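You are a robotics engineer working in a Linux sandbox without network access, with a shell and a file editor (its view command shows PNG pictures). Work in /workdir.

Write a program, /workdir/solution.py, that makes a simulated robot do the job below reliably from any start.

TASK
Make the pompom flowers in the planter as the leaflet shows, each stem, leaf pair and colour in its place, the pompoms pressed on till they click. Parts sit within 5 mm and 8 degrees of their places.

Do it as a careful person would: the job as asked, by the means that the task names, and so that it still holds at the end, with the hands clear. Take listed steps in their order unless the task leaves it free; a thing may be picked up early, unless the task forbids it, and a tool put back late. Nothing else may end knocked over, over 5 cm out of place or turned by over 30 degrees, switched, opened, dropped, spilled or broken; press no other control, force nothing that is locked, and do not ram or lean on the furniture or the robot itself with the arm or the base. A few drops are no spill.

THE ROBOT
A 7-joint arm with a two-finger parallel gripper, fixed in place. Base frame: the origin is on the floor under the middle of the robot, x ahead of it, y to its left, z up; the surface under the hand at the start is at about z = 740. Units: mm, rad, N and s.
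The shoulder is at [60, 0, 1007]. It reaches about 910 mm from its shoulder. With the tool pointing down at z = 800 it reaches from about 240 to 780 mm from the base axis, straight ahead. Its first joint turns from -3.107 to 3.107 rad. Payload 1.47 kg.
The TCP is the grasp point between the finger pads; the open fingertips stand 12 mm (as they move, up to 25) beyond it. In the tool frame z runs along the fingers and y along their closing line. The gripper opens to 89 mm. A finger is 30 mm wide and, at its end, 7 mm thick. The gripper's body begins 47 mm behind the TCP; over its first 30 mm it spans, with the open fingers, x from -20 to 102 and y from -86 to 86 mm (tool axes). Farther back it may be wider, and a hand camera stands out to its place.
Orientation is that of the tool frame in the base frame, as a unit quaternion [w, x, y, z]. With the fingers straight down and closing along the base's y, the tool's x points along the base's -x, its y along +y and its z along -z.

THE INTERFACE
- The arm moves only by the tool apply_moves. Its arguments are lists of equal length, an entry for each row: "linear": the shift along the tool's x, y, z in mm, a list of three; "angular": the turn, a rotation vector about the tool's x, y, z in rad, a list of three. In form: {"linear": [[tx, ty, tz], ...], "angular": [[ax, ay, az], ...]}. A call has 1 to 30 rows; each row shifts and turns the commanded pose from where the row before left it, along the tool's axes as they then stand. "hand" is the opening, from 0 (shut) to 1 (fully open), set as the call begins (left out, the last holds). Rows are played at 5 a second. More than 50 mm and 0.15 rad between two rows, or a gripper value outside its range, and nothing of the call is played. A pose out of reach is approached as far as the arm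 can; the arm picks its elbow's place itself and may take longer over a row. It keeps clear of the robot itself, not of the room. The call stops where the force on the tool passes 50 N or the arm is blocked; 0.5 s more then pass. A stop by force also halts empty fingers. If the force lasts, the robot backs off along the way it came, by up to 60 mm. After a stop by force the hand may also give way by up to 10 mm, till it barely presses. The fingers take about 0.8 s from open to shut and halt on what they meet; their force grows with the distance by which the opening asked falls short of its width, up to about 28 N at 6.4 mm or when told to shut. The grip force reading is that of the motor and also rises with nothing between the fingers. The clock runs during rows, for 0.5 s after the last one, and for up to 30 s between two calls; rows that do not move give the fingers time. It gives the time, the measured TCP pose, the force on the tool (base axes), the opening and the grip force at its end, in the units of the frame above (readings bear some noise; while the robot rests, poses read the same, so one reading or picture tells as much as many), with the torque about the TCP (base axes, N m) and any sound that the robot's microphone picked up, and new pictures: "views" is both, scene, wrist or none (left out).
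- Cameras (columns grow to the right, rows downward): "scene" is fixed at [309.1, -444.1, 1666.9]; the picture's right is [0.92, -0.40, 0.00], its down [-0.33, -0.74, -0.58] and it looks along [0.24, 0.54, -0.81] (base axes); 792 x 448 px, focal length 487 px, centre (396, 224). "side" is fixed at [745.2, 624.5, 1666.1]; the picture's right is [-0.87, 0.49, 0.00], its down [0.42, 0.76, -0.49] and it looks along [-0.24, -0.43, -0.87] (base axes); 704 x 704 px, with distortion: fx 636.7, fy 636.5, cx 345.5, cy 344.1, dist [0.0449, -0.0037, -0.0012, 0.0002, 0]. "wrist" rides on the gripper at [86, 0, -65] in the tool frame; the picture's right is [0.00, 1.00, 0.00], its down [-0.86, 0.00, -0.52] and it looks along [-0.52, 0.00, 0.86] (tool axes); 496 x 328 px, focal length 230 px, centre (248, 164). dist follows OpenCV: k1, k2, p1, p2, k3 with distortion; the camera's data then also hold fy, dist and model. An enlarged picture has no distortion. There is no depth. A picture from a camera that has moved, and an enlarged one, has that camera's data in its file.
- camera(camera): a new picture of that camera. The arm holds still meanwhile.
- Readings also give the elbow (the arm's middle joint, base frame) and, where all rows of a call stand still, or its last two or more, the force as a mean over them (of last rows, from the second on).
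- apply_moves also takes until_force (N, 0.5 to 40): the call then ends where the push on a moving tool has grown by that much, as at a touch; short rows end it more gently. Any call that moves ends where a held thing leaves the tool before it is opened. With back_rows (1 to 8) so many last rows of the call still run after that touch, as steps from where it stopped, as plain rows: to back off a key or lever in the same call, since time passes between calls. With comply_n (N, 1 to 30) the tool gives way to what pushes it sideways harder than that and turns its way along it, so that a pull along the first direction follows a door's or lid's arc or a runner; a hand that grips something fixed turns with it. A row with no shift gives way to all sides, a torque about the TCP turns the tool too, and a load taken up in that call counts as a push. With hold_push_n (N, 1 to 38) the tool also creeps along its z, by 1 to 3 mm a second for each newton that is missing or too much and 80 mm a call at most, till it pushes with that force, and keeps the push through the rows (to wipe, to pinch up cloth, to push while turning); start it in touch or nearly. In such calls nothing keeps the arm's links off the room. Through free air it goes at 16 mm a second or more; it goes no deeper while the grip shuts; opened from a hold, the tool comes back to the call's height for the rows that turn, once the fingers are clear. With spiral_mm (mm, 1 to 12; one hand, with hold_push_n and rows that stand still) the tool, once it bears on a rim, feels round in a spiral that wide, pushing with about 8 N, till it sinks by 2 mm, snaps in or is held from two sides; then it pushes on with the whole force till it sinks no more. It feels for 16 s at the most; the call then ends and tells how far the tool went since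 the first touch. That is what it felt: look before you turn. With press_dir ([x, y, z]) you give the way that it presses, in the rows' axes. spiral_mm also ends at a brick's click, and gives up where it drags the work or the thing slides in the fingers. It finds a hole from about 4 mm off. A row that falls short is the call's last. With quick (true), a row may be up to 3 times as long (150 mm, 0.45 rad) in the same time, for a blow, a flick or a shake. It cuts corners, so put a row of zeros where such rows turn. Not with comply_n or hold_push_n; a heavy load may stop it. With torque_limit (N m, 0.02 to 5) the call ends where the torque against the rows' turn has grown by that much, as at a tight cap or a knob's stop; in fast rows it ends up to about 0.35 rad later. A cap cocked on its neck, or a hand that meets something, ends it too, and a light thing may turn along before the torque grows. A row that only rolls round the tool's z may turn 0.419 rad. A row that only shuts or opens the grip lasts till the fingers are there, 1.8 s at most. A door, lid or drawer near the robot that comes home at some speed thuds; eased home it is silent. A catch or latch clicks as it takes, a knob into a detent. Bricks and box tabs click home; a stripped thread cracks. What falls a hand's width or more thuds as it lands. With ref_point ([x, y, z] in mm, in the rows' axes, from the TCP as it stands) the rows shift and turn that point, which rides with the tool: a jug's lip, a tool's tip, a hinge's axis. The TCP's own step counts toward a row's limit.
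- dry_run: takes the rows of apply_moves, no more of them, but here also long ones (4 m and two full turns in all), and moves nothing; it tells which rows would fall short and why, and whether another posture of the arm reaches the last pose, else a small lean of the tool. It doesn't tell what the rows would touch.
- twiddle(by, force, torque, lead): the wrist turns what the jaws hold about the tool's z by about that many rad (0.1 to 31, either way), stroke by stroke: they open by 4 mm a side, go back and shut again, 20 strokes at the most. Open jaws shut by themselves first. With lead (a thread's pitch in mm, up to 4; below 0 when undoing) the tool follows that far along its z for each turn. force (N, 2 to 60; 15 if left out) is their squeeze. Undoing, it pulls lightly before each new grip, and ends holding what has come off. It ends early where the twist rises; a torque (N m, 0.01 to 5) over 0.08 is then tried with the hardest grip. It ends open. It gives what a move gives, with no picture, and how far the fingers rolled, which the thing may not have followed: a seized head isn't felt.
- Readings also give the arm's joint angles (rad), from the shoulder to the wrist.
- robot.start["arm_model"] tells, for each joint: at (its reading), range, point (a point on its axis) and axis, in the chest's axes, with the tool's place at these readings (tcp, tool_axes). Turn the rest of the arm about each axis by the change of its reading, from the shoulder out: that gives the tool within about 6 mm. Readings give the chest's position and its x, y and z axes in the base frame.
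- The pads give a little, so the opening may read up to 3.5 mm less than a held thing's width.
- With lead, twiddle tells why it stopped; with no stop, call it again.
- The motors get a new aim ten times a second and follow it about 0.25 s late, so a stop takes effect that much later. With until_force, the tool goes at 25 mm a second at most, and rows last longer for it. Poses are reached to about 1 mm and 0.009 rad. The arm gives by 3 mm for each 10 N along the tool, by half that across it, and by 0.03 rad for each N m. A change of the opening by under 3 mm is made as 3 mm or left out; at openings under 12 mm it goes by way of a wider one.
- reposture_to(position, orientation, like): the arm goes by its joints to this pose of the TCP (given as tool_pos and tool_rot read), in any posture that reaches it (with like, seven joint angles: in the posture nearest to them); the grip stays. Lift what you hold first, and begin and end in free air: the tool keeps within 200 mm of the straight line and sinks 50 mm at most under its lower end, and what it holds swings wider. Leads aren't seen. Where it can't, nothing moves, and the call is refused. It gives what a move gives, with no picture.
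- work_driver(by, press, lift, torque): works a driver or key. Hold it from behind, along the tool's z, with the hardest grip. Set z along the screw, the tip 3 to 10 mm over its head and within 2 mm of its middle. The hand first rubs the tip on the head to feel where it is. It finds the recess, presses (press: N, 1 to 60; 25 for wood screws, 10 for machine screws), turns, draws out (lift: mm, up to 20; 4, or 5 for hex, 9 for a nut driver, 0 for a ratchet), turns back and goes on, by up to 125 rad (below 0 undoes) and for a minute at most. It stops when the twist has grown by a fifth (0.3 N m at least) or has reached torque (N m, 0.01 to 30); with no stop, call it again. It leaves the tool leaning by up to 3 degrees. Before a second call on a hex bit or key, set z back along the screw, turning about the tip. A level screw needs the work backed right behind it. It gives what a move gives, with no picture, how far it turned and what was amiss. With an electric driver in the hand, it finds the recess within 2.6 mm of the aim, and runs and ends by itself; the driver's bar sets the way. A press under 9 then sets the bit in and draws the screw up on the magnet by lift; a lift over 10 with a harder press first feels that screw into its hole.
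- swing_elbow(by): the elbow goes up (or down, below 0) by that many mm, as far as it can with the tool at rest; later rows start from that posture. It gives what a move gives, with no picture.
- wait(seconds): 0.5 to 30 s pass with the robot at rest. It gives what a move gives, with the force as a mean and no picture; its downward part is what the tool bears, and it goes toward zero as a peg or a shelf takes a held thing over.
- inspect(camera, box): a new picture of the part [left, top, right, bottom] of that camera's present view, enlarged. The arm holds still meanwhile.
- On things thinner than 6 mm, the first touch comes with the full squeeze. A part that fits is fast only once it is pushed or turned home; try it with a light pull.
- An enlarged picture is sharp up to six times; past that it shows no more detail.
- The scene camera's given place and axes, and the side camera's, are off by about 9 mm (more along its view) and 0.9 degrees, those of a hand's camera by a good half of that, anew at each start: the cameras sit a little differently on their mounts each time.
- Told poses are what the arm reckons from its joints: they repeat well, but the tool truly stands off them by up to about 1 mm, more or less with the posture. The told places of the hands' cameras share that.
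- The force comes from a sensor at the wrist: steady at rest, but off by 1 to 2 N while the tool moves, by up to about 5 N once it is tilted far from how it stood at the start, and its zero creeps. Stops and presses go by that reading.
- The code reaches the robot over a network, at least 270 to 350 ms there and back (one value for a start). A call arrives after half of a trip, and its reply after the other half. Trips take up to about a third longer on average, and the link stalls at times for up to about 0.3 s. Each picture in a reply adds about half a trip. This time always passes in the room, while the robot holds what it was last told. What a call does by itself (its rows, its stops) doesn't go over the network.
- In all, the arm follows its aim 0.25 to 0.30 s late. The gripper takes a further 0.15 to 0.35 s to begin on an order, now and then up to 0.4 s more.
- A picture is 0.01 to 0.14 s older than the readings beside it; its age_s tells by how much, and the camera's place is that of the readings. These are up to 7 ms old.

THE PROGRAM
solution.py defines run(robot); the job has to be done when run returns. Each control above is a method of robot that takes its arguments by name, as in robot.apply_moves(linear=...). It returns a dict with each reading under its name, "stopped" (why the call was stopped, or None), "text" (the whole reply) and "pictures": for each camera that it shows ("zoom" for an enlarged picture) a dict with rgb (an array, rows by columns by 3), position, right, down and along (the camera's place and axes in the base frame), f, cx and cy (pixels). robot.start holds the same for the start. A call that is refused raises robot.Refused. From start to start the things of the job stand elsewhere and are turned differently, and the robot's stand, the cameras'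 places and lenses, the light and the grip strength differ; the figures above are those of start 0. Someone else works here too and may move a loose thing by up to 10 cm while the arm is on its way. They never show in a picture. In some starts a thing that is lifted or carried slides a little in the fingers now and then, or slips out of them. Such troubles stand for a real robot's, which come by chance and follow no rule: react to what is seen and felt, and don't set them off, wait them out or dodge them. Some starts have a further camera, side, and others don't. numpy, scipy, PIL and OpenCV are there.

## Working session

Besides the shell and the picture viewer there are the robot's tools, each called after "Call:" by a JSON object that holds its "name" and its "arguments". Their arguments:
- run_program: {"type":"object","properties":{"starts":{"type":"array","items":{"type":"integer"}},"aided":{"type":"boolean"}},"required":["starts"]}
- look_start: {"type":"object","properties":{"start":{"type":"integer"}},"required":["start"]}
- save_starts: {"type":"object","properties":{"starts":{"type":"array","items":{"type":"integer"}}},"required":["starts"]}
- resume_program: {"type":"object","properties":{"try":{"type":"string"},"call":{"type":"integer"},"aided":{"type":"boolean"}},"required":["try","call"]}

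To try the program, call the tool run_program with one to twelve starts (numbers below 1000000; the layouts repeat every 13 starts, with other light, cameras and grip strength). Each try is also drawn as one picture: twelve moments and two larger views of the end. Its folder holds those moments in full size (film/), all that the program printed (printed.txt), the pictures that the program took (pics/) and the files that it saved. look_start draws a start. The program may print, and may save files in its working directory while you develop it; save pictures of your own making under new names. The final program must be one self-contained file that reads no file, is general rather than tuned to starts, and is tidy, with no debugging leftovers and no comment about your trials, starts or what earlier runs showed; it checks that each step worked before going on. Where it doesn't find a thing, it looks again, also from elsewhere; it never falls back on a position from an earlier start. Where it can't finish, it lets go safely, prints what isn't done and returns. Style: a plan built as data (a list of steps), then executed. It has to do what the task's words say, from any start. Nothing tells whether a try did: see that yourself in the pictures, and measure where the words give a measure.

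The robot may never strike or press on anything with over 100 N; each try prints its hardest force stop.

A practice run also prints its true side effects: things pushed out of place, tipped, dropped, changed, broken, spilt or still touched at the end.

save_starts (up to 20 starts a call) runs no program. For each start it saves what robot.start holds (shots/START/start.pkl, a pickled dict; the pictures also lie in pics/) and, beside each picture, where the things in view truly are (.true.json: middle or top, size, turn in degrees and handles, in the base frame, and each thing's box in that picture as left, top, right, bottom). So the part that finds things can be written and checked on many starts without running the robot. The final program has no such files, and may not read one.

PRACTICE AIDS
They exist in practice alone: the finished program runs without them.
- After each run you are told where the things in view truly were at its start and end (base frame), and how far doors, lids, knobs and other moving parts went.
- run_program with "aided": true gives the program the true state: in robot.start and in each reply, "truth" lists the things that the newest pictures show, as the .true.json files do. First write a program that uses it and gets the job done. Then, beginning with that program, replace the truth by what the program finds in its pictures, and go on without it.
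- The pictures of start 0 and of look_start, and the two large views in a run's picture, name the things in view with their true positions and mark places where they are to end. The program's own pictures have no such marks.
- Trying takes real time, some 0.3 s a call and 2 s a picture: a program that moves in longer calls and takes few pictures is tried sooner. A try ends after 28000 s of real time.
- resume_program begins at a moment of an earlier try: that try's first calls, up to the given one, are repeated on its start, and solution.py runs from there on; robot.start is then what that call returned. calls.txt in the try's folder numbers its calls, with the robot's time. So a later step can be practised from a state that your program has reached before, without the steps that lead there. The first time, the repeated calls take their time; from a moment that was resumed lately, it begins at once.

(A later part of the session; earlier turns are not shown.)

```bash
cd /workdir; cat src/p3_kit.py src/p7_planning.py
```

```text
# ---------------------------------------------------------------- the kit's shapes

HOLE_PITCH, HOLE_DEPTH, HOLE_RADIUS = 62.0, 24.0, 5.3
PLANTER_HEIGHT = 50.0
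POMPOM_RADIUS, FLUFF_RADIUS = 20.7, 22.6    # as felt and as seen
SOCKET_DEPTH = 13.7     # also the length of a stem's tip
CLICK_STROKE = 2.0


def lathe(profile):
    """Points on a body of revolution about z, given as (radius, height) pairs."""
    ring = heading(np.arange(24) * 15 * DEG)
    return np.vstack([radius * ring + z * UP for radius, z in profile])


def globe(count):
    """Directions spread evenly all round."""
    k = np.arange(count)
    z = 1 - (2 * k + 1) / count
    return heading(2.39996 * k) * np.sqrt(1 - z * z)[:, None] + z[:, None] * UP


def block(half, centre):
    return Solid(pose(p=centre), half)


def rod(x, y, low, high, radius):
    return Solid(pose(p=[x, y, (low + high) / 2]), (0, 0, max(0, (high - low) / 2 - radius)), radius)


@dataclass(eq=False)
class Kind:
    """A kind of thing, in its own frame: z is up once it is in its place."""
    name: str
    solids: list        # what the hand keeps clear of
    pieces: list        # convex point sets that make its outline
    balls: np.ndarray = None    # what cover it when it is carried
    length: float = 0.0
    shoulder: float = 0.0

    @cached_property
    def points(self):
        return np.vstack(self.pieces)

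    @cached_property
    def middle(self):
        return (self.points.min(0) + self.points.max(0)) / 2

    @cached_property
    def radius(self):
        return norm(self.points - self.middle).max()


@dataclass(eq=False)
class Thing:
    kind: Kind
    pose: np.ndarray
    doubt: float = 6.0  # how far off the pose may be

    @property
    def centre(self):
        return apply(self.pose, self.kind.middle)

    @property
    def points(self):
        return apply(self.pose, self.kind.points)

    @property
    def tilt(self):
        return angle_between(self.pose[:3, 2], UP)

    @property
    def solids(self):
        return [Solid(self.pose @ solid.pose, solid.half, solid.radius) for solid in self.kind.solids]

    def distance(self, points):
        return np.min([solid.distance(points) for solid in self.solids], axis=0)


def stem_kind(name, length, shoulder):
    """A stem stands on its origin: a thick foot up to the shoulder, a shaft, and a thin tip."""
    neck = length - SOCKET_DEPTH
    pieces = [lathe([(4.0, 0), (4.9, 0.9), (4.9, shoulder)]), lathe([(3.9, shoulder), (3.9, neck)]),
              lathe([(2.95, neck), (2.95, length - 1.2), (1.8, length)])]
    solids = [rod(0, 0, 0, shoulder + 3, 5), rod(0, 0, shoulder - 4, length + 1, 4)]
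    balls = grid([0], [0], np.linspace(5, length - 4, 20), 5)
    return Kind(name, solids, pieces, balls, length, shoulder)


def leaf_kind():
    """A leaf pair stands on its hub; the two blades rise along x and -x."""
    hub = lathe([(7.0, 0), (8.1, 1.5), (8.5, 2.6), (8.5, 11.4), (8.1, 12.5), (7.0, 14)])
    root = pose(turn(-0.49 * Y), [8.36, 0, 6.47])
    widths = zip([0, 2, 4.2, 7, 9.8, 13.2, 16.8, 20.4, 24.4, 28], [2.5, 4.6, 6.3, 7.7, 8.4, 8.3, 7.2, 5.4, 2.7, 0])
    blade = np.vstack([grid([x], [-y, y], [-1.4, 1.4], 0)[:, :3] for x, y in widths])
    roots = [root, pose(turn(np.pi * UP)) @ root]
    solids = [Solid(pose(p=[0, 0, 7]), (3, 3, 1.5), 5.5)]
    solids += [Solid(T @ pose(p=[x, 0, 0]), half, 1.4) for T in roots
               for x, half in ((11, (8, 7, 0)), (23, (3.6, 2.5, 0)))]
    balls = [[0, 0, 7, 8]] + [[side * x, 0, z, r] for side in (1, -1)
                              for x, z, r in ((15, 10, 7), (23, 14, 7), (31, 18.5, 3))]
    return Kind("leaf pair", solids, [hub] + [apply(T, blade) for T in roots], np.array(balls), 14.0)


def pompom_kind(colour):
    """A pompom's origin is the mouth of its socket, which points down."""
    middle = 20.0 * UP
    return Kind(colour + " pompom", [Solid(pose(p=middle), (0, 0, 0), POMPOM_RADIUS)],
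                [middle + FLUFF_RADIUS * globe(900)], np.array([[*middle, FLUFF_RADIUS]]), 40.7)


def board_kind(name, pegs, rails=()):
    slab = block((105, 145, 3), [0, 0, 3])
    solids = [slab, *rails]
    for x, y in pegs:
        solids += [Solid(pose(p=[x, y, 9.5]), (1.5, 1.5, 0), 4.7), rod(x, y, 8, 21, 2.8)]
    return Kind(name, solids, [slab.corners])


def planter_kind():
    """The planter's origin is the middle of its top; its row of holes runs along x. It tapers downward."""
    top, bottom = block((155, 41, 0), [0, 0, 0]), block((148.5, 34.5, 0), [0, 0, -PLANTER_HEIGHT])
    body = block((155, 41, PLANTER_HEIGHT / 2), [0, 0, -PLANTER_HEIGHT / 2])
    return Kind("planter", [body], [np.vstack([top.corners, bottom.corners])])


def leaflet_kind():
    """The leaflet's origin is the middle of its lower edge; it leans back towards x."""
    stand = Solid(pose(turn(27 * DEG * Y)) @ pose(p=[85, 0, 150]), (88, 214, 153))
    return Kind("leaflet", [stand], [stand.corners])


SHORT, MEDIUM, LONG = STEMS = (stem_kind("short stem", 89.3, 45.0), stem_kind("medium stem", 122.3, 58.5),
                               stem_kind("long stem", 155.3, 71.5))
LEAF = leaf_kind()
BLUE, PINK, RED, ORANGE, YELLOW = POMPOMS = tuple(map(pompom_kind, ("blue", "pink", "red", "orange", "yellow")))
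PLANTER, LEAFLET = planter_kind(), leaflet_kind()
PEGS = {"stem board": [(-42, y) for y in (-105, -35, 35, 105)],
        "pompom board": [(50, -95), (50, 0), (50, 95), (-50, -95), (-50, 60)]}
RAIL_HOLES = [(60, y, 6) for y in (-112, -56, 0, 56, 112)]
BOARDS = (board_kind("stem board", PEGS["stem board"], [block((14, 128, 11), [60, 0, 17])]),
          board_kind("pompom board", PEGS["pompom board"]))


# ---------------------------------------------------------------- the leaflet's plan

@dataclass(eq=False)
class Step:
    """Puts a part in its place. Holes count from -2, at the left end of the row, to 2."""
    kind: Kind
    hole: int
    yaw: float = 0.0    # of a leaf pair: degrees from the row, anticlockwise seen from above

    def __str__(self):
        return f"{self.kind.name} at hole {self.hole + 3}"

    @property
    def stem(self):
        """The step that plants this flower's stem."""
        return next(step for step in PLAN if step.hole == self.hole and step.kind in STEMS)

    @property
    def stroke(self):
        """How far the part goes into its hole, or over its stem's end."""
        stem = self.stem.kind
        return HOLE_DEPTH if self.kind in STEMS else stem.length - stem.shoulder if self.kind is LEAF else SOCKET_DEPTH

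    @property
    def place(self):
        """The part's pose in the planter's frame."""
        entry = 0.0 if self.kind in STEMS else self.stem.kind.length - HOLE_DEPTH
        return pose(turn(self.yaw * DEG * UP), [HOLE_PITCH * self.hole, 0, entry - self.stroke])


PANELS = [
    [Step(SHORT, 0)],
    [Step(MEDIUM, -2), Step(MEDIUM, 2)],
    [Step(LONG, -1), Step(LONG, 1)],
    [Step(LEAF, -2, 35), Step(LEAF, 2, 35), Step(LEAF, -1, -35), Step(LEAF, 1, -35)],
    [Step(BLUE, 0)],
    [Step(YELLOW, -2), Step(ORANGE, 2)],
    [Step(PINK, -1), Step(RED, 1)],
]
PLAN = [step for panel in PANELS for step in panel]


# ---------------------------------------------------------------- the kit's colours

# Log red/green and log blue/green, less those of the table.
TINTS = {BLUE: (-0.46, 0.81), PINK: (0.84, 0.46), RED: (1.8, 0.35), ORANGE: (0.86, -1.08), YELLOW: (0.42, -1.58)}
BEAD_TINT = np.array([0.3, -0.22])


def chroma(rgb):
    logs = np.log(rgb + 4)
    return logs[..., ::2] - logs[..., 1:2]


class Palette:
    """Tells things by their colour against the table's, which takes out the camera's cast."""

    def __init__(self, views):
        self.table_chroma = np.median(np.vstack([chroma(view.smooth)[:200, 100:400].reshape(-1, 2)
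                                                 for view in views]), axis=0)

    def tint(self, rgb):
        return chroma(rgb) - self.table_chroma

    def green(self, view):
        """Stems and leaves. Where they shine they lack red only."""
        red, blue = np.moveaxis(self.tint(view.smooth), -1, 0)
        shiny = ndimage.binary_erosion((red < -0.11) & (blue < 0.04) & (view.smooth[..., 1] > 50))
        return (shiny | (red < -0.17) & (blue < -0.17)).astype(np.float32)

    def vivid(self, view):
        """Pompoms: strong colours other than green and brown."""
        red, blue = np.moveaxis(self.tint(view.smooth), -1, 0)
        mask = (blue > 0.42) | (red > 0.3) & ((blue > 0.25) | (red - blue > 1.1)) | (red > 0) & (blue < -0.75)
        return (mask & (view.smooth.max(-1) > 14)).astype(np.float32)

    def table(self, view):
        return (np.abs(self.tint(view.smooth).sum(-1)) < 0.1).astype(np.float32)

    def plain(self, view):
        """White and wooden things. Sunlight makes white look warm, but also bright."""
        red, blue = np.moveaxis(self.tint(view.smooth), -1, 0)
        light, table = view.smooth.mean(-1), self.table(view) > 0
        bright = light > 1.4 * np.median(light[table] if table.any() else light)
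        plain = (red + blue > 0.1) & (self.vivid(view) == 0)
        warm = red - blue > 0.2 + 0.15 * bright
        return (plain & ~warm).astype(np.float32), (plain & warm).astype(np.float32)

    def white(self, view):
        return self.plain(view)[0]

    def wood(self, view):
        return self.plain(view)[1]

    def pompom_of(self, rgb):
        """The kind of pompom that has this mean colour."""
        tint = complex(*self.tint(rgb))
        ratios = {kind: np.log(tint / complex(*known)) for kind, known in TINTS.items()}
        return min(ratios, key=lambda kind: np.hypot(ratios[kind].real / 2, ratios[kind].imag))


# ---------------------------------------------------------------- choosing grips

@dataclass
class Grip:
    hold: np.ndarray    # the part's pose in the tool frame
    width: float
    cost: float
    firm: bool = True   # good enough to mount the part with
    opening: float = 0.0    # with which the fingers come and go


def pinches(contact, closing, width, angles, spots, firm=True):
    """Grips that close along an axis through a point of a part. The fingers come from the part's z
    (or y, if that is the axis), turned about the axis by an angle. spots: where on the pads the
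    point may lie (how far behind their tips and beside their middle), with a cost for each."""
    straight = unit(closing[2] * closing - UP) if abs(closing[2]) < 0.9 else Y
    grips = []
    for angle, (depth, aside, cost) in product(angles, spots):
        z = turn(angle * DEG * closing) @ straight
        R = np.array([np.cross(closing, z), closing, z]).T
        for offset in {aside, -aside}:
            tool = pose(R, contact - R @ [offset, 0, fingertip(width) - depth])
            grips.append(Grip(inv(tool), width, cost, firm))
    return grips


@cache
def grips_of(kind):
    """What lies flat on the table is taken with the pads' corners, so that the hand can lean."""
    all_round, grips = range(-180, 180, 15), []
    if kind in STEMS:
        for closing, down in product(heading(np.arange(0, 360, 20) * DEG), (24, 37, 50)):
            if kind.length - down > kind.shoulder + 19:
                contact, high = (kind.length - down) * UP, (50 - down) / 50
                grips += pinches(contact, closing, 8.0, (-60, -45, -30, -20, -10, 0, 10, 20, 30, 45, 60),
                                 [(17, 0, high), (9, 0, high + 0.8)])
                grips += pinches(contact, closing, 8.0, (-60, -45, -30, 30, 45, 60), [(6, 10, 1.5), (3, 12, 2)])
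        for closing, height in product(heading(np.arange(0, 360, 20) * DEG), np.linspace(5, kind.length - 18, 7)):
            width = 9.8 if height < kind.shoulder + 12 else 8.0
            grips += pinches(height * UP, closing, width, (-90, 90), [(3, 0, 1)], firm=False)
            grips += pinches(height * UP, closing, width, (-120, -60, 60, 120), [(3, 12, 1.5)], firm=False)
    elif kind is LEAF:
        for side in (1, -1):
            grips += pinches(7 * UP, side * Y, 16.8, all_round,
                             [(depth, aside, (5 - depth) / 4 + 0.5 * (aside == 0))
                              for depth, aside in product((5, 3, 1), (0, 7))])
            grips += pinches(19.6 * UP, side * X, 67.3, all_round,
                             [(12, 0, 1), (7, 0, 1.4), (7, 7, 1.6), (5, 10, 2), (3, 12, 3)], firm=False)
            for slant, width in ((45, 19.8), (90, 14.0), (135, 19.8)):
                grips += pinches(7 * UP, turn(slant * DEG * X) @ Y * side, width, all_round,
                                 [(6, 0, 1), (3, 0, 1.8)], firm=False)
    else:
        for closing in heading(np.arange(0, 360, 15) * DEG):
            grips += pinches(kind.middle, closing, 40.5, all_round, [(d, 0, (17 - d) / 12) for d in (17, 13, 9, 6)])
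    return grips


def awkwardness(tools):
    """A cost for leaning the hand; infinite where it leans too far."""
    lean = np.arctan2(tools[..., 2, 0], -tools[..., 2, 2])
    roll = np.abs(tools[..., 2, 1])
    fine = (lean > -47 * DEG) & (lean < 66 * DEG) & (roll < 0.35)
    return np.where(fine, (lean / np.where(lean > 0, 0.8, 0.6)) ** 2 + (roll / 0.15) ** 2, np.inf)


def restlessness(kind, R):
    """A cost for laying a part on the table with these axes: low if it will stand upright, higher
    if it will lie so that it can be stood up next."""
    tilt = np.arccos(np.clip(R[..., 2, 2], -1, 1))
    if kind in STEMS:
        return 4 * np.abs(tilt - np.pi / 2)
    if kind is LEAF:
        on_its_side = (np.abs(R[..., 2, 0]) < 0.25) & (tilt < 105 * DEG)
        return np.where(tilt < 32 * DEG, (tilt / 0.25) ** 2, np.where(on_its_side, 9, 4 + 6 * np.maximum(tilt, 1.5)))
    return np.where(tilt < 20 * DEG, (tilt / 0.25) ** 2, 7 + 3 * np.maximum(tilt, 1.4))


class Planner:
    """Finds grips that let the hand both take a part and bring it to where it is wanted."""

    def __init__(self, arm, scene):
        self.arm, self.scene = arm, scene

    def crowding(self, tools, width, opening, rise, without=None):
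        """A cost for coming straight down by rise to each of the tool poses and working the fingers
        there; infinite where the arm doesn't reach or something is in the way."""
        arm, costs = self.arm, np.full(len(tools), np.inf)
        standing = self.scene.standing(without)
        balls = np.vstack([finger_balls(width), finger_balls((width + opening) / 2), hand_balls(opening)])
        ground = clearance(tools, balls, self.scene.supports(), 2)
        index = np.flatnonzero(ground > 0.2)
        gaps = 3 + 2.5 * ground[index]
        for height in np.linspace(0, rise, 4):
            if len(index):
                gaps = np.minimum(gaps, clearance(shifted(tools[index], height * UP), balls, standing, 8))
                index, gaps = index[gaps > 1.5], gaps[gaps > 1.5]
        if len(index):
            postures, good = arm.kinematics.inverse(tools[index])
            good &= arm.kinematics.inverse(shifted(tools[index], rise * UP), postures)[1]
            good &= arm.forearm_gaps(postures, standing + [TABLE_TOP]) > 10
            costs[index[good]] = (3 * (1 - gaps / 8) ** 2 + 0.05 * postures[:, 6] ** 2)[good]
        return costs

    def picks(self, part, rise):
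        """The grips with which the hand can take the part where it lies, with what that costs."""
        grips, found = grips_of(part.kind), []
        for width in {grip.width for grip in grips}:
            group = [grip for grip in grips if grip.width == width]
            holds = inv(np.array([grip.hold for grip in group]))
            costs = awkwardness(part.pose @ holds) + [grip.cost for grip in group]
            index = np.flatnonzero(np.isfinite(costs))
            if len(index):
                index = index[clearance(holds[index], body_balls(width), part.kind.solids, 3) > 1]
            if not len(index):
                continue
            spares = np.array([17.0, 9.0])
            options = [self.crowding(part.pose @ holds[index], width, width + spare, rise, part) for spare in spares]
            options[1] += 1
            for i, spare, cost in zip(index, spares[np.argmin(options, axis=0)], np.min(options, axis=0)):
                if np.isfinite(cost):
                    found.append(replace(group[i], cost=costs[i] + cost, opening=width + spare))
        return found

    def best_place(self, grip, tools, costs, rise):
        """Of the tool poses for letting go, the cheapest that the hand can take, and its cost."""
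        costs = costs + awkwardness(tools)
        order, best = np.argsort(costs)[:np.isfinite(costs).sum()], (np.inf, None)
        for batch in np.array_split(order, len(order) // 60 + 1):
            if not len(batch) or costs[batch[0]] + 0.3 >= best[0]:
                break
            totals = costs[batch] + self.crowding(tools[batch], grip.width, grip.width + 14, rise)
            best = min(best, (totals.min(), tools[batch[totals.argmin()]]), key=lambda b: b[0])
        return best

    def choose(self, picks, places, rise):
        """The pick that, with the best of the places it allows, costs least. None if there is none."""
        bounds = []
        for grip in picks:
            tools, costs = places(grip)
            bounds.append(grip.cost + (costs + awkwardness(tools)).min())
        best = (np.inf, None)
        for tries, i in enumerate(np.argsort(bounds)):
            if bounds[i] + 0.5 >= best[0] or tries > (25 if best[1] else 120):
                break
            cost = picks[i].cost + self.best_place(picks[i], *places(picks[i]), rise)[0]
            best = min(best, (cost, picks[i]), key=lambda b: b[0])
        return best[1]

    def table_places(self, kind, near):
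        """A function that gives, for a grip, tool poses that lay the part on free table, and their costs."""
        spots = np.array(self.scene.free_spots(near)).reshape(-1, 3)
        if not len(spots):
            raise Trouble("no free place on the table")
        leant = hand_down(0, np.outer(np.arange(-45, 61, 7.5) * -DEG, Y))
        spins = pose(turn(np.outer(np.arange(0, 360, 30) * DEG, UP)), spots[:, None]).reshape(-1, 4, 4)
        spot_nos = np.repeat(np.arange(len(spots)), 12 * len(leant))
        # What is left lying is next taken by a hand that leans over from beyond its top.
        next_grips = spins @ pose(hand_down(np.pi, 52 * DEG * Y), [0.3 * kind.length, 0, 25])
        next_costs = np.minimum(self.crowding(next_grips, 8, 25, RISE), 6).reshape(-1, 12)

        def places(grip):
            axes = leant @ grip.hold[:3, :3]
            origins = -axes @ kind.middle * [1, 1, 0] - (axes[:, 2] @ kind.points.T).min(1)[:, None] * UP
            tools = pose(axes, origins) @ inv(grip.hold)
            balls = hand_balls(grip.width)
            lift = np.maximum(0, 1.5 - (apply(tools, balls[:, :3])[..., 2] - balls[:, 3]).min(1))
            costs = restlessness(kind, axes) + np.where(lift < 12, lift / 2, np.inf)
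            tools = (spins[:, None] @ shifted(tools, lift[:, None] * UP)).reshape(-1, 4, 4)
            tops = (tools @ grip.hold)[:, :2, 2]
            later = norm(tops) * next_costs[spot_nos, np.round(azimuth(tops) / (30 * DEG)).astype(int)]
            along_the_arm = np.sum(tops * unit(tools[:, :2, 3]), 1)
            return tools, np.tile(costs, len(spins)) + 0.25 * spot_nos + later + 2 * along_the_arm ** 2

        return places

    def ways_out(self, part):
        """The shifts that would bring a hemmed-in part more room, the best first."""
        standing, found = self.scene.standing(without=part), []
        for way, length in product(heading(np.arange(0, 360, 30) * DEG), (30, 60)):
            poses = pose(part.pose[:3, :3], part.pose[:3, 3] + np.outer(np.r_[np.linspace(0, length, 7), 160], way))
            gaps = clearance(shifted(poses[:-1], 2 * UP), part.kind.balls, standing + self.scene.supports(), 2)
            room = clearance(poses[-2:], part.kind.balls, standing, 60)
            if gaps.min() > gaps[0] - 1.5:
                found.append((room[0] + 0.2 * room[1], length * way))
        return [shift for _, shift in sorted(found, key=lambda option: -option[0])]

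    def drag(self, part):
        """A tool pose with the shut fingertips just behind a part, or else on it, and the shift
        with which they draw it into the open."""
        leant = hand_down(0, np.outer(np.arange(-45, 61, 15) * -DEG, Y))
        axes = (turn(np.outer(np.arange(0, 360, 15) * DEG, UP))[:, None] @ leant).reshape(-1, 3, 3)
        corners = fingertip(0) * axes[:, :, 2] - 14 * np.sign(axes[:, 2:, 0].round(3)) * axes[:, :, 0]
        balls = carried(part.pose, part.kind.balls[2::5] if part.kind in STEMS else part.kind.balls[:1])
        tops = balls[:, :3] + balls[:, 3:] * UP
        for shift, behind in product(self.ways_out(part)[:8], (10, 0)):
            spots = tops - behind * (unit(shift) + 0.7 * UP)
            tools = pose(axes, spots[:, None] - corners).reshape(-1, 4, 4)
            costs = awkwardness(tools) + np.repeat(norm(tops - part.centre) / 40, len(axes))
            for moved in (0 * shift, shift):
                index = np.flatnonzero(np.isfinite(costs))
                costs[index] += self.crowding(shifted(tools[index], moved), 0, 0, RISE, part)
            if np.isfinite(costs).any():
                return tools[costs.argmin()], shift
        raise Trouble(f"the {part.kind.name} can't be taken where it lies")
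```

```bash
cd /workdir; cat src/p8_hand.py src/p9_build.py
```

```text
# ---------------------------------------------------------------- taking parts and laying them down

RISE = 50.0     # the hand comes to a part, and leaves it, straight up and down by this much


class Hand:
    """Takes parts, watches how they sit in the fingers, and lays them down."""

    def __init__(self, finder, planner):
        self.finder, self.planner = finder, planner
        self.arm, self.eye, self.scene = finder.arm, finder.eye, finder.scene
        self.kind = self.grip = None
        self.felt = None    # the hold as it follows from touches, without the last picture's say

    @property
    def load(self):
        return Thing(self.kind, self.arm.pose @ self.grip.hold)

    @property
    def empty(self):
        return self.kind is None or not -7 < self.arm.opening - self.grip.width < 4

    def note_hold(self, T):
        """Notes that the load is now at the pose T."""
        self.grip = replace(self.grip, hold=inv(self.arm.pose) @ T)
        self.arm.load = carried(self.grip.hold, self.kind.balls)

    def sighted(self, part, view):
        """The part as a picture shows it just before it is gripped."""
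        fit = self.finder.refit(part, [view], 4, (2, 2, 0.3, 0.005, 0.005, 0.03))
        if fit.length < 40:
            return part
        seen = Thing(part.kind, fit.pose)
        if fit.share < 0.45 or norm(seen.centre - part.centre) > 5:
            raise Trouble(f"the {part.kind.name} isn't where it was")
        return seen

    def from_overhead(self, part, axes):
        """A pompom is placed best by a steep picture, taken with the hand turned as for the grip."""
        direction = from_above(azimuth(axes[:, 0]), 76 * DEG)
        for distance in (160, 220, 280) if part.kind in POMPOMS else ():
            if view := self.eye.look(part.centre, 25, part.centre + distance * direction, axes=axes[None]):
                return self.sighted(part, view)
        return None

    def close_on(self, part, grip):
        """Brings the open fingers round a part and shuts them on it."""
        arm, axes = self.arm, (part.pose @ inv(grip.hold))[:3, :3]
        arm.jaws(grip.opening)
        overhead = self.from_overhead(part, axes)
        part = overhead or part
        arm.travel(shifted(part.pose @ inv(grip.hold), RISE * UP))
        seen = self.sighted(part, self.eye.close_up(part.points, 12))
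        part = overhead if overhead and norm(seen.centre - overhead.centre) < 2.5 else seen
        goal = (part.pose @ inv(grip.hold))[:3, 3]
        arm.ease(np.zeros(3), goal - 2 * UP)
        if norm(arm.pose[:3, 3] - goal) > 3:
            raise Trouble(f"something is in the way of the {part.kind.name}")
        if not -7 < arm.jaws(0) - grip.width < 4:
            raise Trouble(f"the fingers missed the {part.kind.name}")
        return part

    def take(self, part, grip):
        part = self.close_on(part, grip)
        self.kind, self.grip = part.kind, grip
        self.note_hold(part.pose)
        self.felt = self.grip.hold
        self.scene.loose = [other for other in self.scene.loose if norm(other.centre - part.centre) > 8]
        if stopped := self.arm.shift(RISE * UP, 5, until_force=25)["stopped"]:
            raise Trouble(f"the {part.kind.name} doesn't come up: {stopped}")

    def gauge(self, view):
        """Corrects the hold by a picture of the load, which may have slid between the pads."""
        arm = self.arm
        view = replace(view, blind=view.blot(carried(arm.pose, balls_in_view(arm.opening) + [0, 0, 0, 1])))
        across = unit(np.cross(arm.pose[:3, 1], UP))
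        frame = pose(np.array([across, np.cross(UP, across), UP]).T, apply(arm.pose, [0, 0, 10]))

        def fit_from(T, trust):
            return self.finder.refit(Thing(self.kind, T), [view], 3, trust, frame=frame)

        felt = arm.pose @ self.felt
        fit = fit_from(felt, (0.3 if self.kind in POMPOMS else 0.7, 1.5, 1, 0.01, 0.03, 0.02))
        if fit.quality < 0.6:
            slides = [x * across + z * UP for x, z in product(np.arange(-20, 21, 5), repeat=2) if np.hypot(x, z) < 23]
            fits = [fit_from(shifted(felt, slide), (4, 1.5, 4, 0.02, 0.15, 0.05)) for slide in slides]
            slid = max(fits, key=lambda fit: fit.quality - norm((fit.pose - felt)[:3, 3]) / 200)
            if slid.quality > fit.quality + 0.2:
                fit, self.felt = slid, inv(arm.pose) @ slid.pose
        if self.empty or fit.share < 0.5:
            raise Trouble(f"the {self.kind.name} isn't seen in the fingers")
        self.note_hold(fit.pose)

    def let_go(self, rise):
        """Opens the fingers and draws straight up."""
        arm = self.arm
        arm.jaws(arm.opening + 14)
        self.kind, arm.load = None, NO_LOAD
        if stopped := arm.shift(rise * UP, 5, until_force=6)["stopped"]:
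            raise Trouble("the hand doesn't come free: " + stopped)

    def lay_down(self):
        """Lays the load on free table, upright if the grip allows."""
        arm, kind = self.arm, self.kind
        places = self.planner.table_places(kind, self.load.centre)
        _, tool = self.planner.best_place(self.grip, *places(self.grip), RISE)
        if tool is None:
            raise Trouble(f"no place is found for the {kind.name}")
        arm.travel(shifted(tool, 15 * UP))
        if self.empty:
            raise Trouble(f"the {kind.name} slipped out of the fingers")
        arm.shift(-20 * UP, 1.5, until_force=3)
        self.scene.loose.append(replace(self.load, doubt=np.inf))
        self.let_go(RISE)

    def drag(self, part):
        """Draws a part that leaves no room for the fingers into the open, with their shut tips."""
        arm = self.arm
        tool, shift = self.planner.drag(part)
        arm.jaws(0)
        arm.travel(shifted(tool, 25 * UP))
        arm.shift(-28 * UP, 1.5, until_force=3)
        arm.shift(shift, 2.5, hold_push_n=3, press_dir=(-arm.pose[2, :3]).tolist(), until_force=10)
        arm.shift(RISE * UP, 5, until_force=6)
        part.pose, part.doubt = shifted(part.pose, 0.7 * shift), np.inf

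    def rearrange(self, part, picks):
        """Lays a part down so that it is handier. A ball can be taken any way round, if need be."""
        places = self.planner.table_places(part.kind, part.centre)
        grip = self.planner.choose(picks, places, RISE)
        if grip is None and part.kind in POMPOMS and part.tilt > 0.01:
            part.pose = pose(p=part.centre - part.kind.middle)
            self.rearrange(part, self.planner.picks(part, RISE))
        elif grip is None:
            self.drag(part)
        else:
            self.take(part, grip)
            self.lay_down()

    def free(self):
        """Draws the hand up out of the way, lays down what it holds, and opens it."""
        arm = self.arm
        if self.empty:
            self.kind, arm.load = None, NO_LOAD
            arm.jaws(arm.opening + 14)
        arm.shift(np.clip(SKY - arm.lowest(arm.pose), 0, 110) * UP, 5, until_force=10)
        if self.kind:
            self.lay_down()
        arm.shift(np.clip(SKY - arm.lowest(arm.pose), 0, 250) * UP, until_force=10)
        arm.jaws(FULL_OPEN)


# ---------------------------------------------------------------- building the flowers

# Where a part that doesn't go in at once is tried next, along the tool's x and y.
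FEELING = [(0, 0), (0, 0), (1.6, 0), (-1.6, 0), (0, 1.6), (0, -1.6), (3.2, 0), (-3.2, 0)]


class Builder:
    """Carries out the steps of the plan."""

    def __init__(self, robot):
        self.scene = Scene()
        self.arm = Arm(robot, self.scene.solids)
        self.eye = Eye(self.arm)
        self.finder = Finder(self.eye, self.scene)
        self.planner = Planner(self.arm, self.scene)
        self.hand = Hand(self.finder, self.planner)
        self.clicked = set()
        self.turns, self.troubles = Counter(), Counter()

    def yaw_error(self, step):
        return wrap(azimuth(self.scene.planted[step][:3, 0]) - step.yaw * DEG, np.pi)

    def done(self, step):
        if step not in self.scene.planted:
            return False
        if step.kind is LEAF:
            return abs(self.yaw_error(step)) < min(3.5 + 0.25 * self.turns[step], 6.5) * DEG
        return step.kind in STEMS or step in self.clicked

    def advance(self, step):
        """Does the next thing that the step lacks."""
        if step not in self.scene.planted:
            self.clicked.discard(step)
            self.fetch(step)
            self.mount(step)
        elif step.kind is LEAF:
            self.turn_flower(step)
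        else:
            self.press(step)

    def work_through(self, steps):
        """Works till the steps are done and a look at the whole row bears it out. False if it gives up."""
        checked = False
        while True:
            step = next((step for step in steps if not self.done(step)), None)
            if step is None and checked:
                return True
            if self.troubles[step] > 7:
                return False
            try:
                if self.scene.stale:
                    self.hand.free()
                    self.finder.survey()
                elif step:
                    self.advance(step)
                else:
                    self.finder.check_row()
                checked = step is None
            except (Trouble, self.arm.robot.Refused) as trouble:
                print(f"{step or 'checking the row'}: {trouble}")
                self.troubles[step] += 1
                self.scene.stale, checked = True, False

    def hover_height(self, kind, grip):
        """How high a part so held must stay for the camera to see the place below it; None if none will do."""
        heights = np.array([40, 55, 75, 100.0])
        balls = np.vstack([balls_in_view(grip.width), carried(grip.hold, kind.balls)])
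        seen = self.eye.sees(apply(grip.hold, -np.outer(heights, UP)), 1.0, balls)
        return heights[seen.argmax()] if seen.any() else None

    def camouflage(self, step):
        """For each 10 degrees of the camera's bearing, a cost for green behind the end of the step's stem."""
        scene = self.scene
        if step.kind not in POMPOMS:
            return np.zeros(36)
        stem = Thing(step.stem.kind, scene.planter @ step.stem.place)
        ways = from_above(np.arange(0, 360, 10) * DEG, np.array([48, 57, 66]) * DEG)
        behind = apply(stem.pose, stem.kind.length * UP) - np.multiply.outer(np.arange(20, 140, 4), ways)
        gaps = [part.distance(behind).min(0) for part in scene.parts(but=stem) if part.kind not in POMPOMS]
        return np.clip(1 - np.min(gaps + [np.full(len(ways), 12)], 0) / 12, 0, 1).reshape(3, 36).sum(0)

    def places(self, step):
        """A function that gives, for a grip, tool poses that put the part in its place, and their costs.
        A leaf pair may be let go a little early; it slides down the rest of the way."""
        if step.kind is LEAF:
            yaws, lifts = np.array(list(product((0, np.pi), (0.5, 6, 13, 20)))).T
        else:
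            yaws, lifts = np.arange(0, 360, 10) * DEG, np.zeros(36)
        poses = self.scene.planter @ step.place @ pose(turn(np.outer(yaws, UP)), np.outer(lifts, UP))
        camouflage = self.camouflage(step)

        def places(grip):
            tools = poses @ inv(grip.hold)
            return tools, lifts / 8 + camouflage[np.round(azimuth(tools[:, :3, 0]) / (10 * DEG)).astype(int)]

        return places

    def fetch(self, step):
        """Takes a part for the step, in a grip that it can be mounted with."""
        kind = step.kind
        for _ in range(9):
            part = self.finder.locate(kind)
            picks = self.planner.picks(part, RISE)
            fit = [replace(grip, cost=grip.cost + height / 60) for grip in picks
                   if grip.firm and (kind not in POMPOMS or part.tilt < 0.01)
                   and (height := self.hover_height(kind, grip))]
            if grip := self.planner.choose(fit, self.places(step), step.stroke + 40):
                return self.hand.take(part, grip)
            self.hand.rearrange(part, picks)
        raise Trouble(f"the {kind.name} can't be stood up")

    def aim(self, step, view):
        """Where the view shows the hole or the stem's end, and the way up from there; None if it doesn't."""
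        scene, palette = self.scene, self.finder.palette
        if step.kind in STEMS:
            rim = hole_rim(scene.planter, step.hole)
            pixel = find_hole(view, palette, rim, 5)
            return None if pixel is None else (view.at_height(pixel, rim[2]) + 0.8 * UP, UP)
        stem = step.stem.kind
        foot = scene.planter @ step.stem.place
        fit = self.finder.refit(Thing(stem, foot), [view], 5, (1.5, 1.5, 0.3, 0.03, 0.03, 1e-5), frame=pose(p=foot[:3, 3]))
        return (apply(fit.pose, stem.length * UP), fit.pose[:3, 2]) if fit.share > 0.5 else None

    def line_up(self, step):
        """Holds the part upright over its place. Gives the entry, the way up from it, and how far
        above its place the part is to be let go."""
        arm, hand, scene = self.arm, self.hand, self.scene
        for attempt in range(5):
            tools, costs = self.places(step)(hand.grip)
            place = apply(scene.planter, step.place[:3, 3])
            over_it = norm((hand.load.pose[:3, 3] - place)[:2]) < 20
            costs = costs + over_it * 3 * norm(rotvec(tools[:, :3, :3] @ arm.pose[:3, :3].T))
            _, tool = self.planner.best_place(hand.grip, tools, costs, step.stroke + 40)
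            if tool is None:
                raise Trouble(f"the {step.kind.name} can't be brought to its place in this grip")
            lift = (tool @ hand.grip.hold)[2, 3] - place[2]
            if not over_it:
                arm.travel(arm.above(tool, SKY - arm.lowest(tool)))
                if attempt == 0 and not self.finder.planter_in_place(self.eye.picture()):
                    self.finder.find_planter_again()
                    continue
            arm.travel(arm.above(tool, step.stroke - lift + (self.hover_height(step.kind, hand.grip) or 55)))
            view = self.eye.close_up(np.vstack([hand.load.points, place + step.stroke * UP,
                                                hole_rim(scene.planter, step.hole)]), 8)
            hand.gauge(view)
            target = self.aim(step, view)
            if target is None:
                self.finder.find_planter_again()
            elif step.kind in POMPOMS or hand.load.tilt < 1.5 * DEG:
                return *target, lift
        raise Trouble(f"the {step.kind.name} can't be lined up with its place")

    def lower(self, entry, axis, stroke):
        """Lowers the load onto the entry and on, first gently, then firmly.
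        Gives how deep it went, and whether it came to bear there."""
        arm, hand = self.arm, self.hand
        arm.ease(hand.grip.hold[:3, 3], entry)
        end = stroke + (0 if hand.kind is LEAF else 4)
        for force in (4, 9):
            depth = (entry - hand.load.pose[:3, 3]) @ axis
            stopped = arm.shift((depth - end) * axis, 2, until_force=force)["stopped"]
            depth = (entry - hand.load.pose[:3, 3]) @ axis
            if hand.empty:
                raise Trouble(f"the {hand.kind.name} slipped out of the fingers")
            if not stopped or depth > stroke - 5:
                break
        return depth, bool(stopped)

    def mount(self, step):
        """Puts the held part in its place, lets go and looks whether it is there."""
        arm, hand, scene, snaps = self.arm, self.hand, self.scene, self.arm.snaps
        for x, y in FEELING:
            entry, axis, lift = self.line_up(step)
            entry = entry + arm.pose[:3, :2] @ [x, y] * [1, 1, 0]
            depth, bears = self.lower(entry, axis, step.stroke - lift)
            if depth > step.stroke - lift - 6.5 and (bears or step.kind not in POMPOMS):
                break
            if depth < 4 or step.kind in STEMS:     # a touch beside the entry tells how low the part hangs
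                hand.felt = inv(arm.pose) @ shifted(hand.load.pose, (depth - 0.5) * UP)
            arm.shift(max(15, depth + 15) * axis, 3, until_force=8)
        else:
            if step.kind in POMPOMS:    # laid down askew, it will show where its socket truly is
                hand.note_hold(hand.load.pose @ pose(turn(hand.grip.hold[1, :3] * 55 * DEG)))
            raise Trouble(f"the {step.kind.name} doesn't go on")
        scene.planted[step] = step.place
        if step.kind in POMPOMS and arm.snaps > snaps:
            self.clicked.add(step)
        hand.let_go(depth + 45)
        self.confirm(step)

    def confirm(self, step):
        view = self.eye.close_up(self.scene.planted_part(step).points, 15)
        if not (self.finder.inspect(step, [view]) or self.finder.inspect_closely(step)):
            raise Trouble(f"the {step.kind.name} isn't seen in its place")

    def press(self, step):
        """Presses a pompom down with the shut fingers, each time harder, till it clicks."""
        arm, snaps = self.arm, self.arm.snaps
        top = self.scene.planted_part(step).centre + (POMPOM_RADIUS + CLICK_STROKE) * UP
        tools = pose(hand_down(np.arange(0, 360, 10) * DEG), top + (fingertip(0) + 8) * UP)
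        costs = norm(rotvec(tools[:, :3, :3] @ arm.pose[:3, :3].T))
        _, tool = self.planner.best_place(Grip(np.eye(4), 0, 0), tools, costs, 20)
        if tool is None:
            raise Trouble(f"the {step.kind.name} can't be reached from above")
        arm.jaws(0)
        arm.travel(shifted(tool, 8 * UP))
        arm.ease(fingertip(0) * UP, top + 2 * UP)
        for force in (12, 24, 38):
            if arm.snaps == snaps:
                arm.shift(-(apply(arm.pose, fingertip(0) * UP)[2] - top[2] + 8 + 0.3 * force) * UP, 1, until_force=force)
        arm.shift(60 * UP, 5)
        if arm.snaps == snaps:
            raise Trouble(f"the {step.kind.name} doesn't click")
        self.clicked.add(step)
        self.confirm(step)

    def turn_flower(self, step):
        """A leaf pair that has swung aside is turned back with its stem, by the top of the flower."""
        arm, scene = self.arm, self.scene
        self.turns[step] += 1
        if self.turns[step] > 20:
            raise Trouble("the leaves don't stay as they are turned")
        top = scene.flower(step.hole)[-1]
        part = scene.planted_part(step.stem if top is step else top)
        grip = min(self.planner.picks(part, RISE), key=lambda grip: grip.cost, default=None)
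        if grip is None:
            raise Trouble("the flower can't be gripped")
        about = pose(p=self.hand.close_on(part, grip).centre)
        arm.line(about @ pose(turn(-self.yaw_error(step) * UP)) @ inv(about) @ arm.pose, until_force=8)
        self.hand.let_go(RISE + 20)
        if not self.finder.inspect_closely(step):
            raise Trouble("the leaves aren't seen")


def run(robot):
    builder = Builder(robot)
    arm = builder.arm
    arm.square_up(pose(hand_down(np.pi / 2 * np.sign(-arm.joints[6])), [480, arm.pose[1, 3] / 2, SKY + 110]))
    for count in accumulate(map(len, PANELS)):
        if not builder.work_through(PLAN[:count]):
            break
    try:
        builder.hand.free()
    except (Trouble, robot.Refused) as trouble:
        print(f"The hand isn't free: {trouble}")
    undone = [str(step) for step in PLAN if not builder.done(step)]
    print("Not done: " + ", ".join(undone) if undone else "All five flowers are built.")
```

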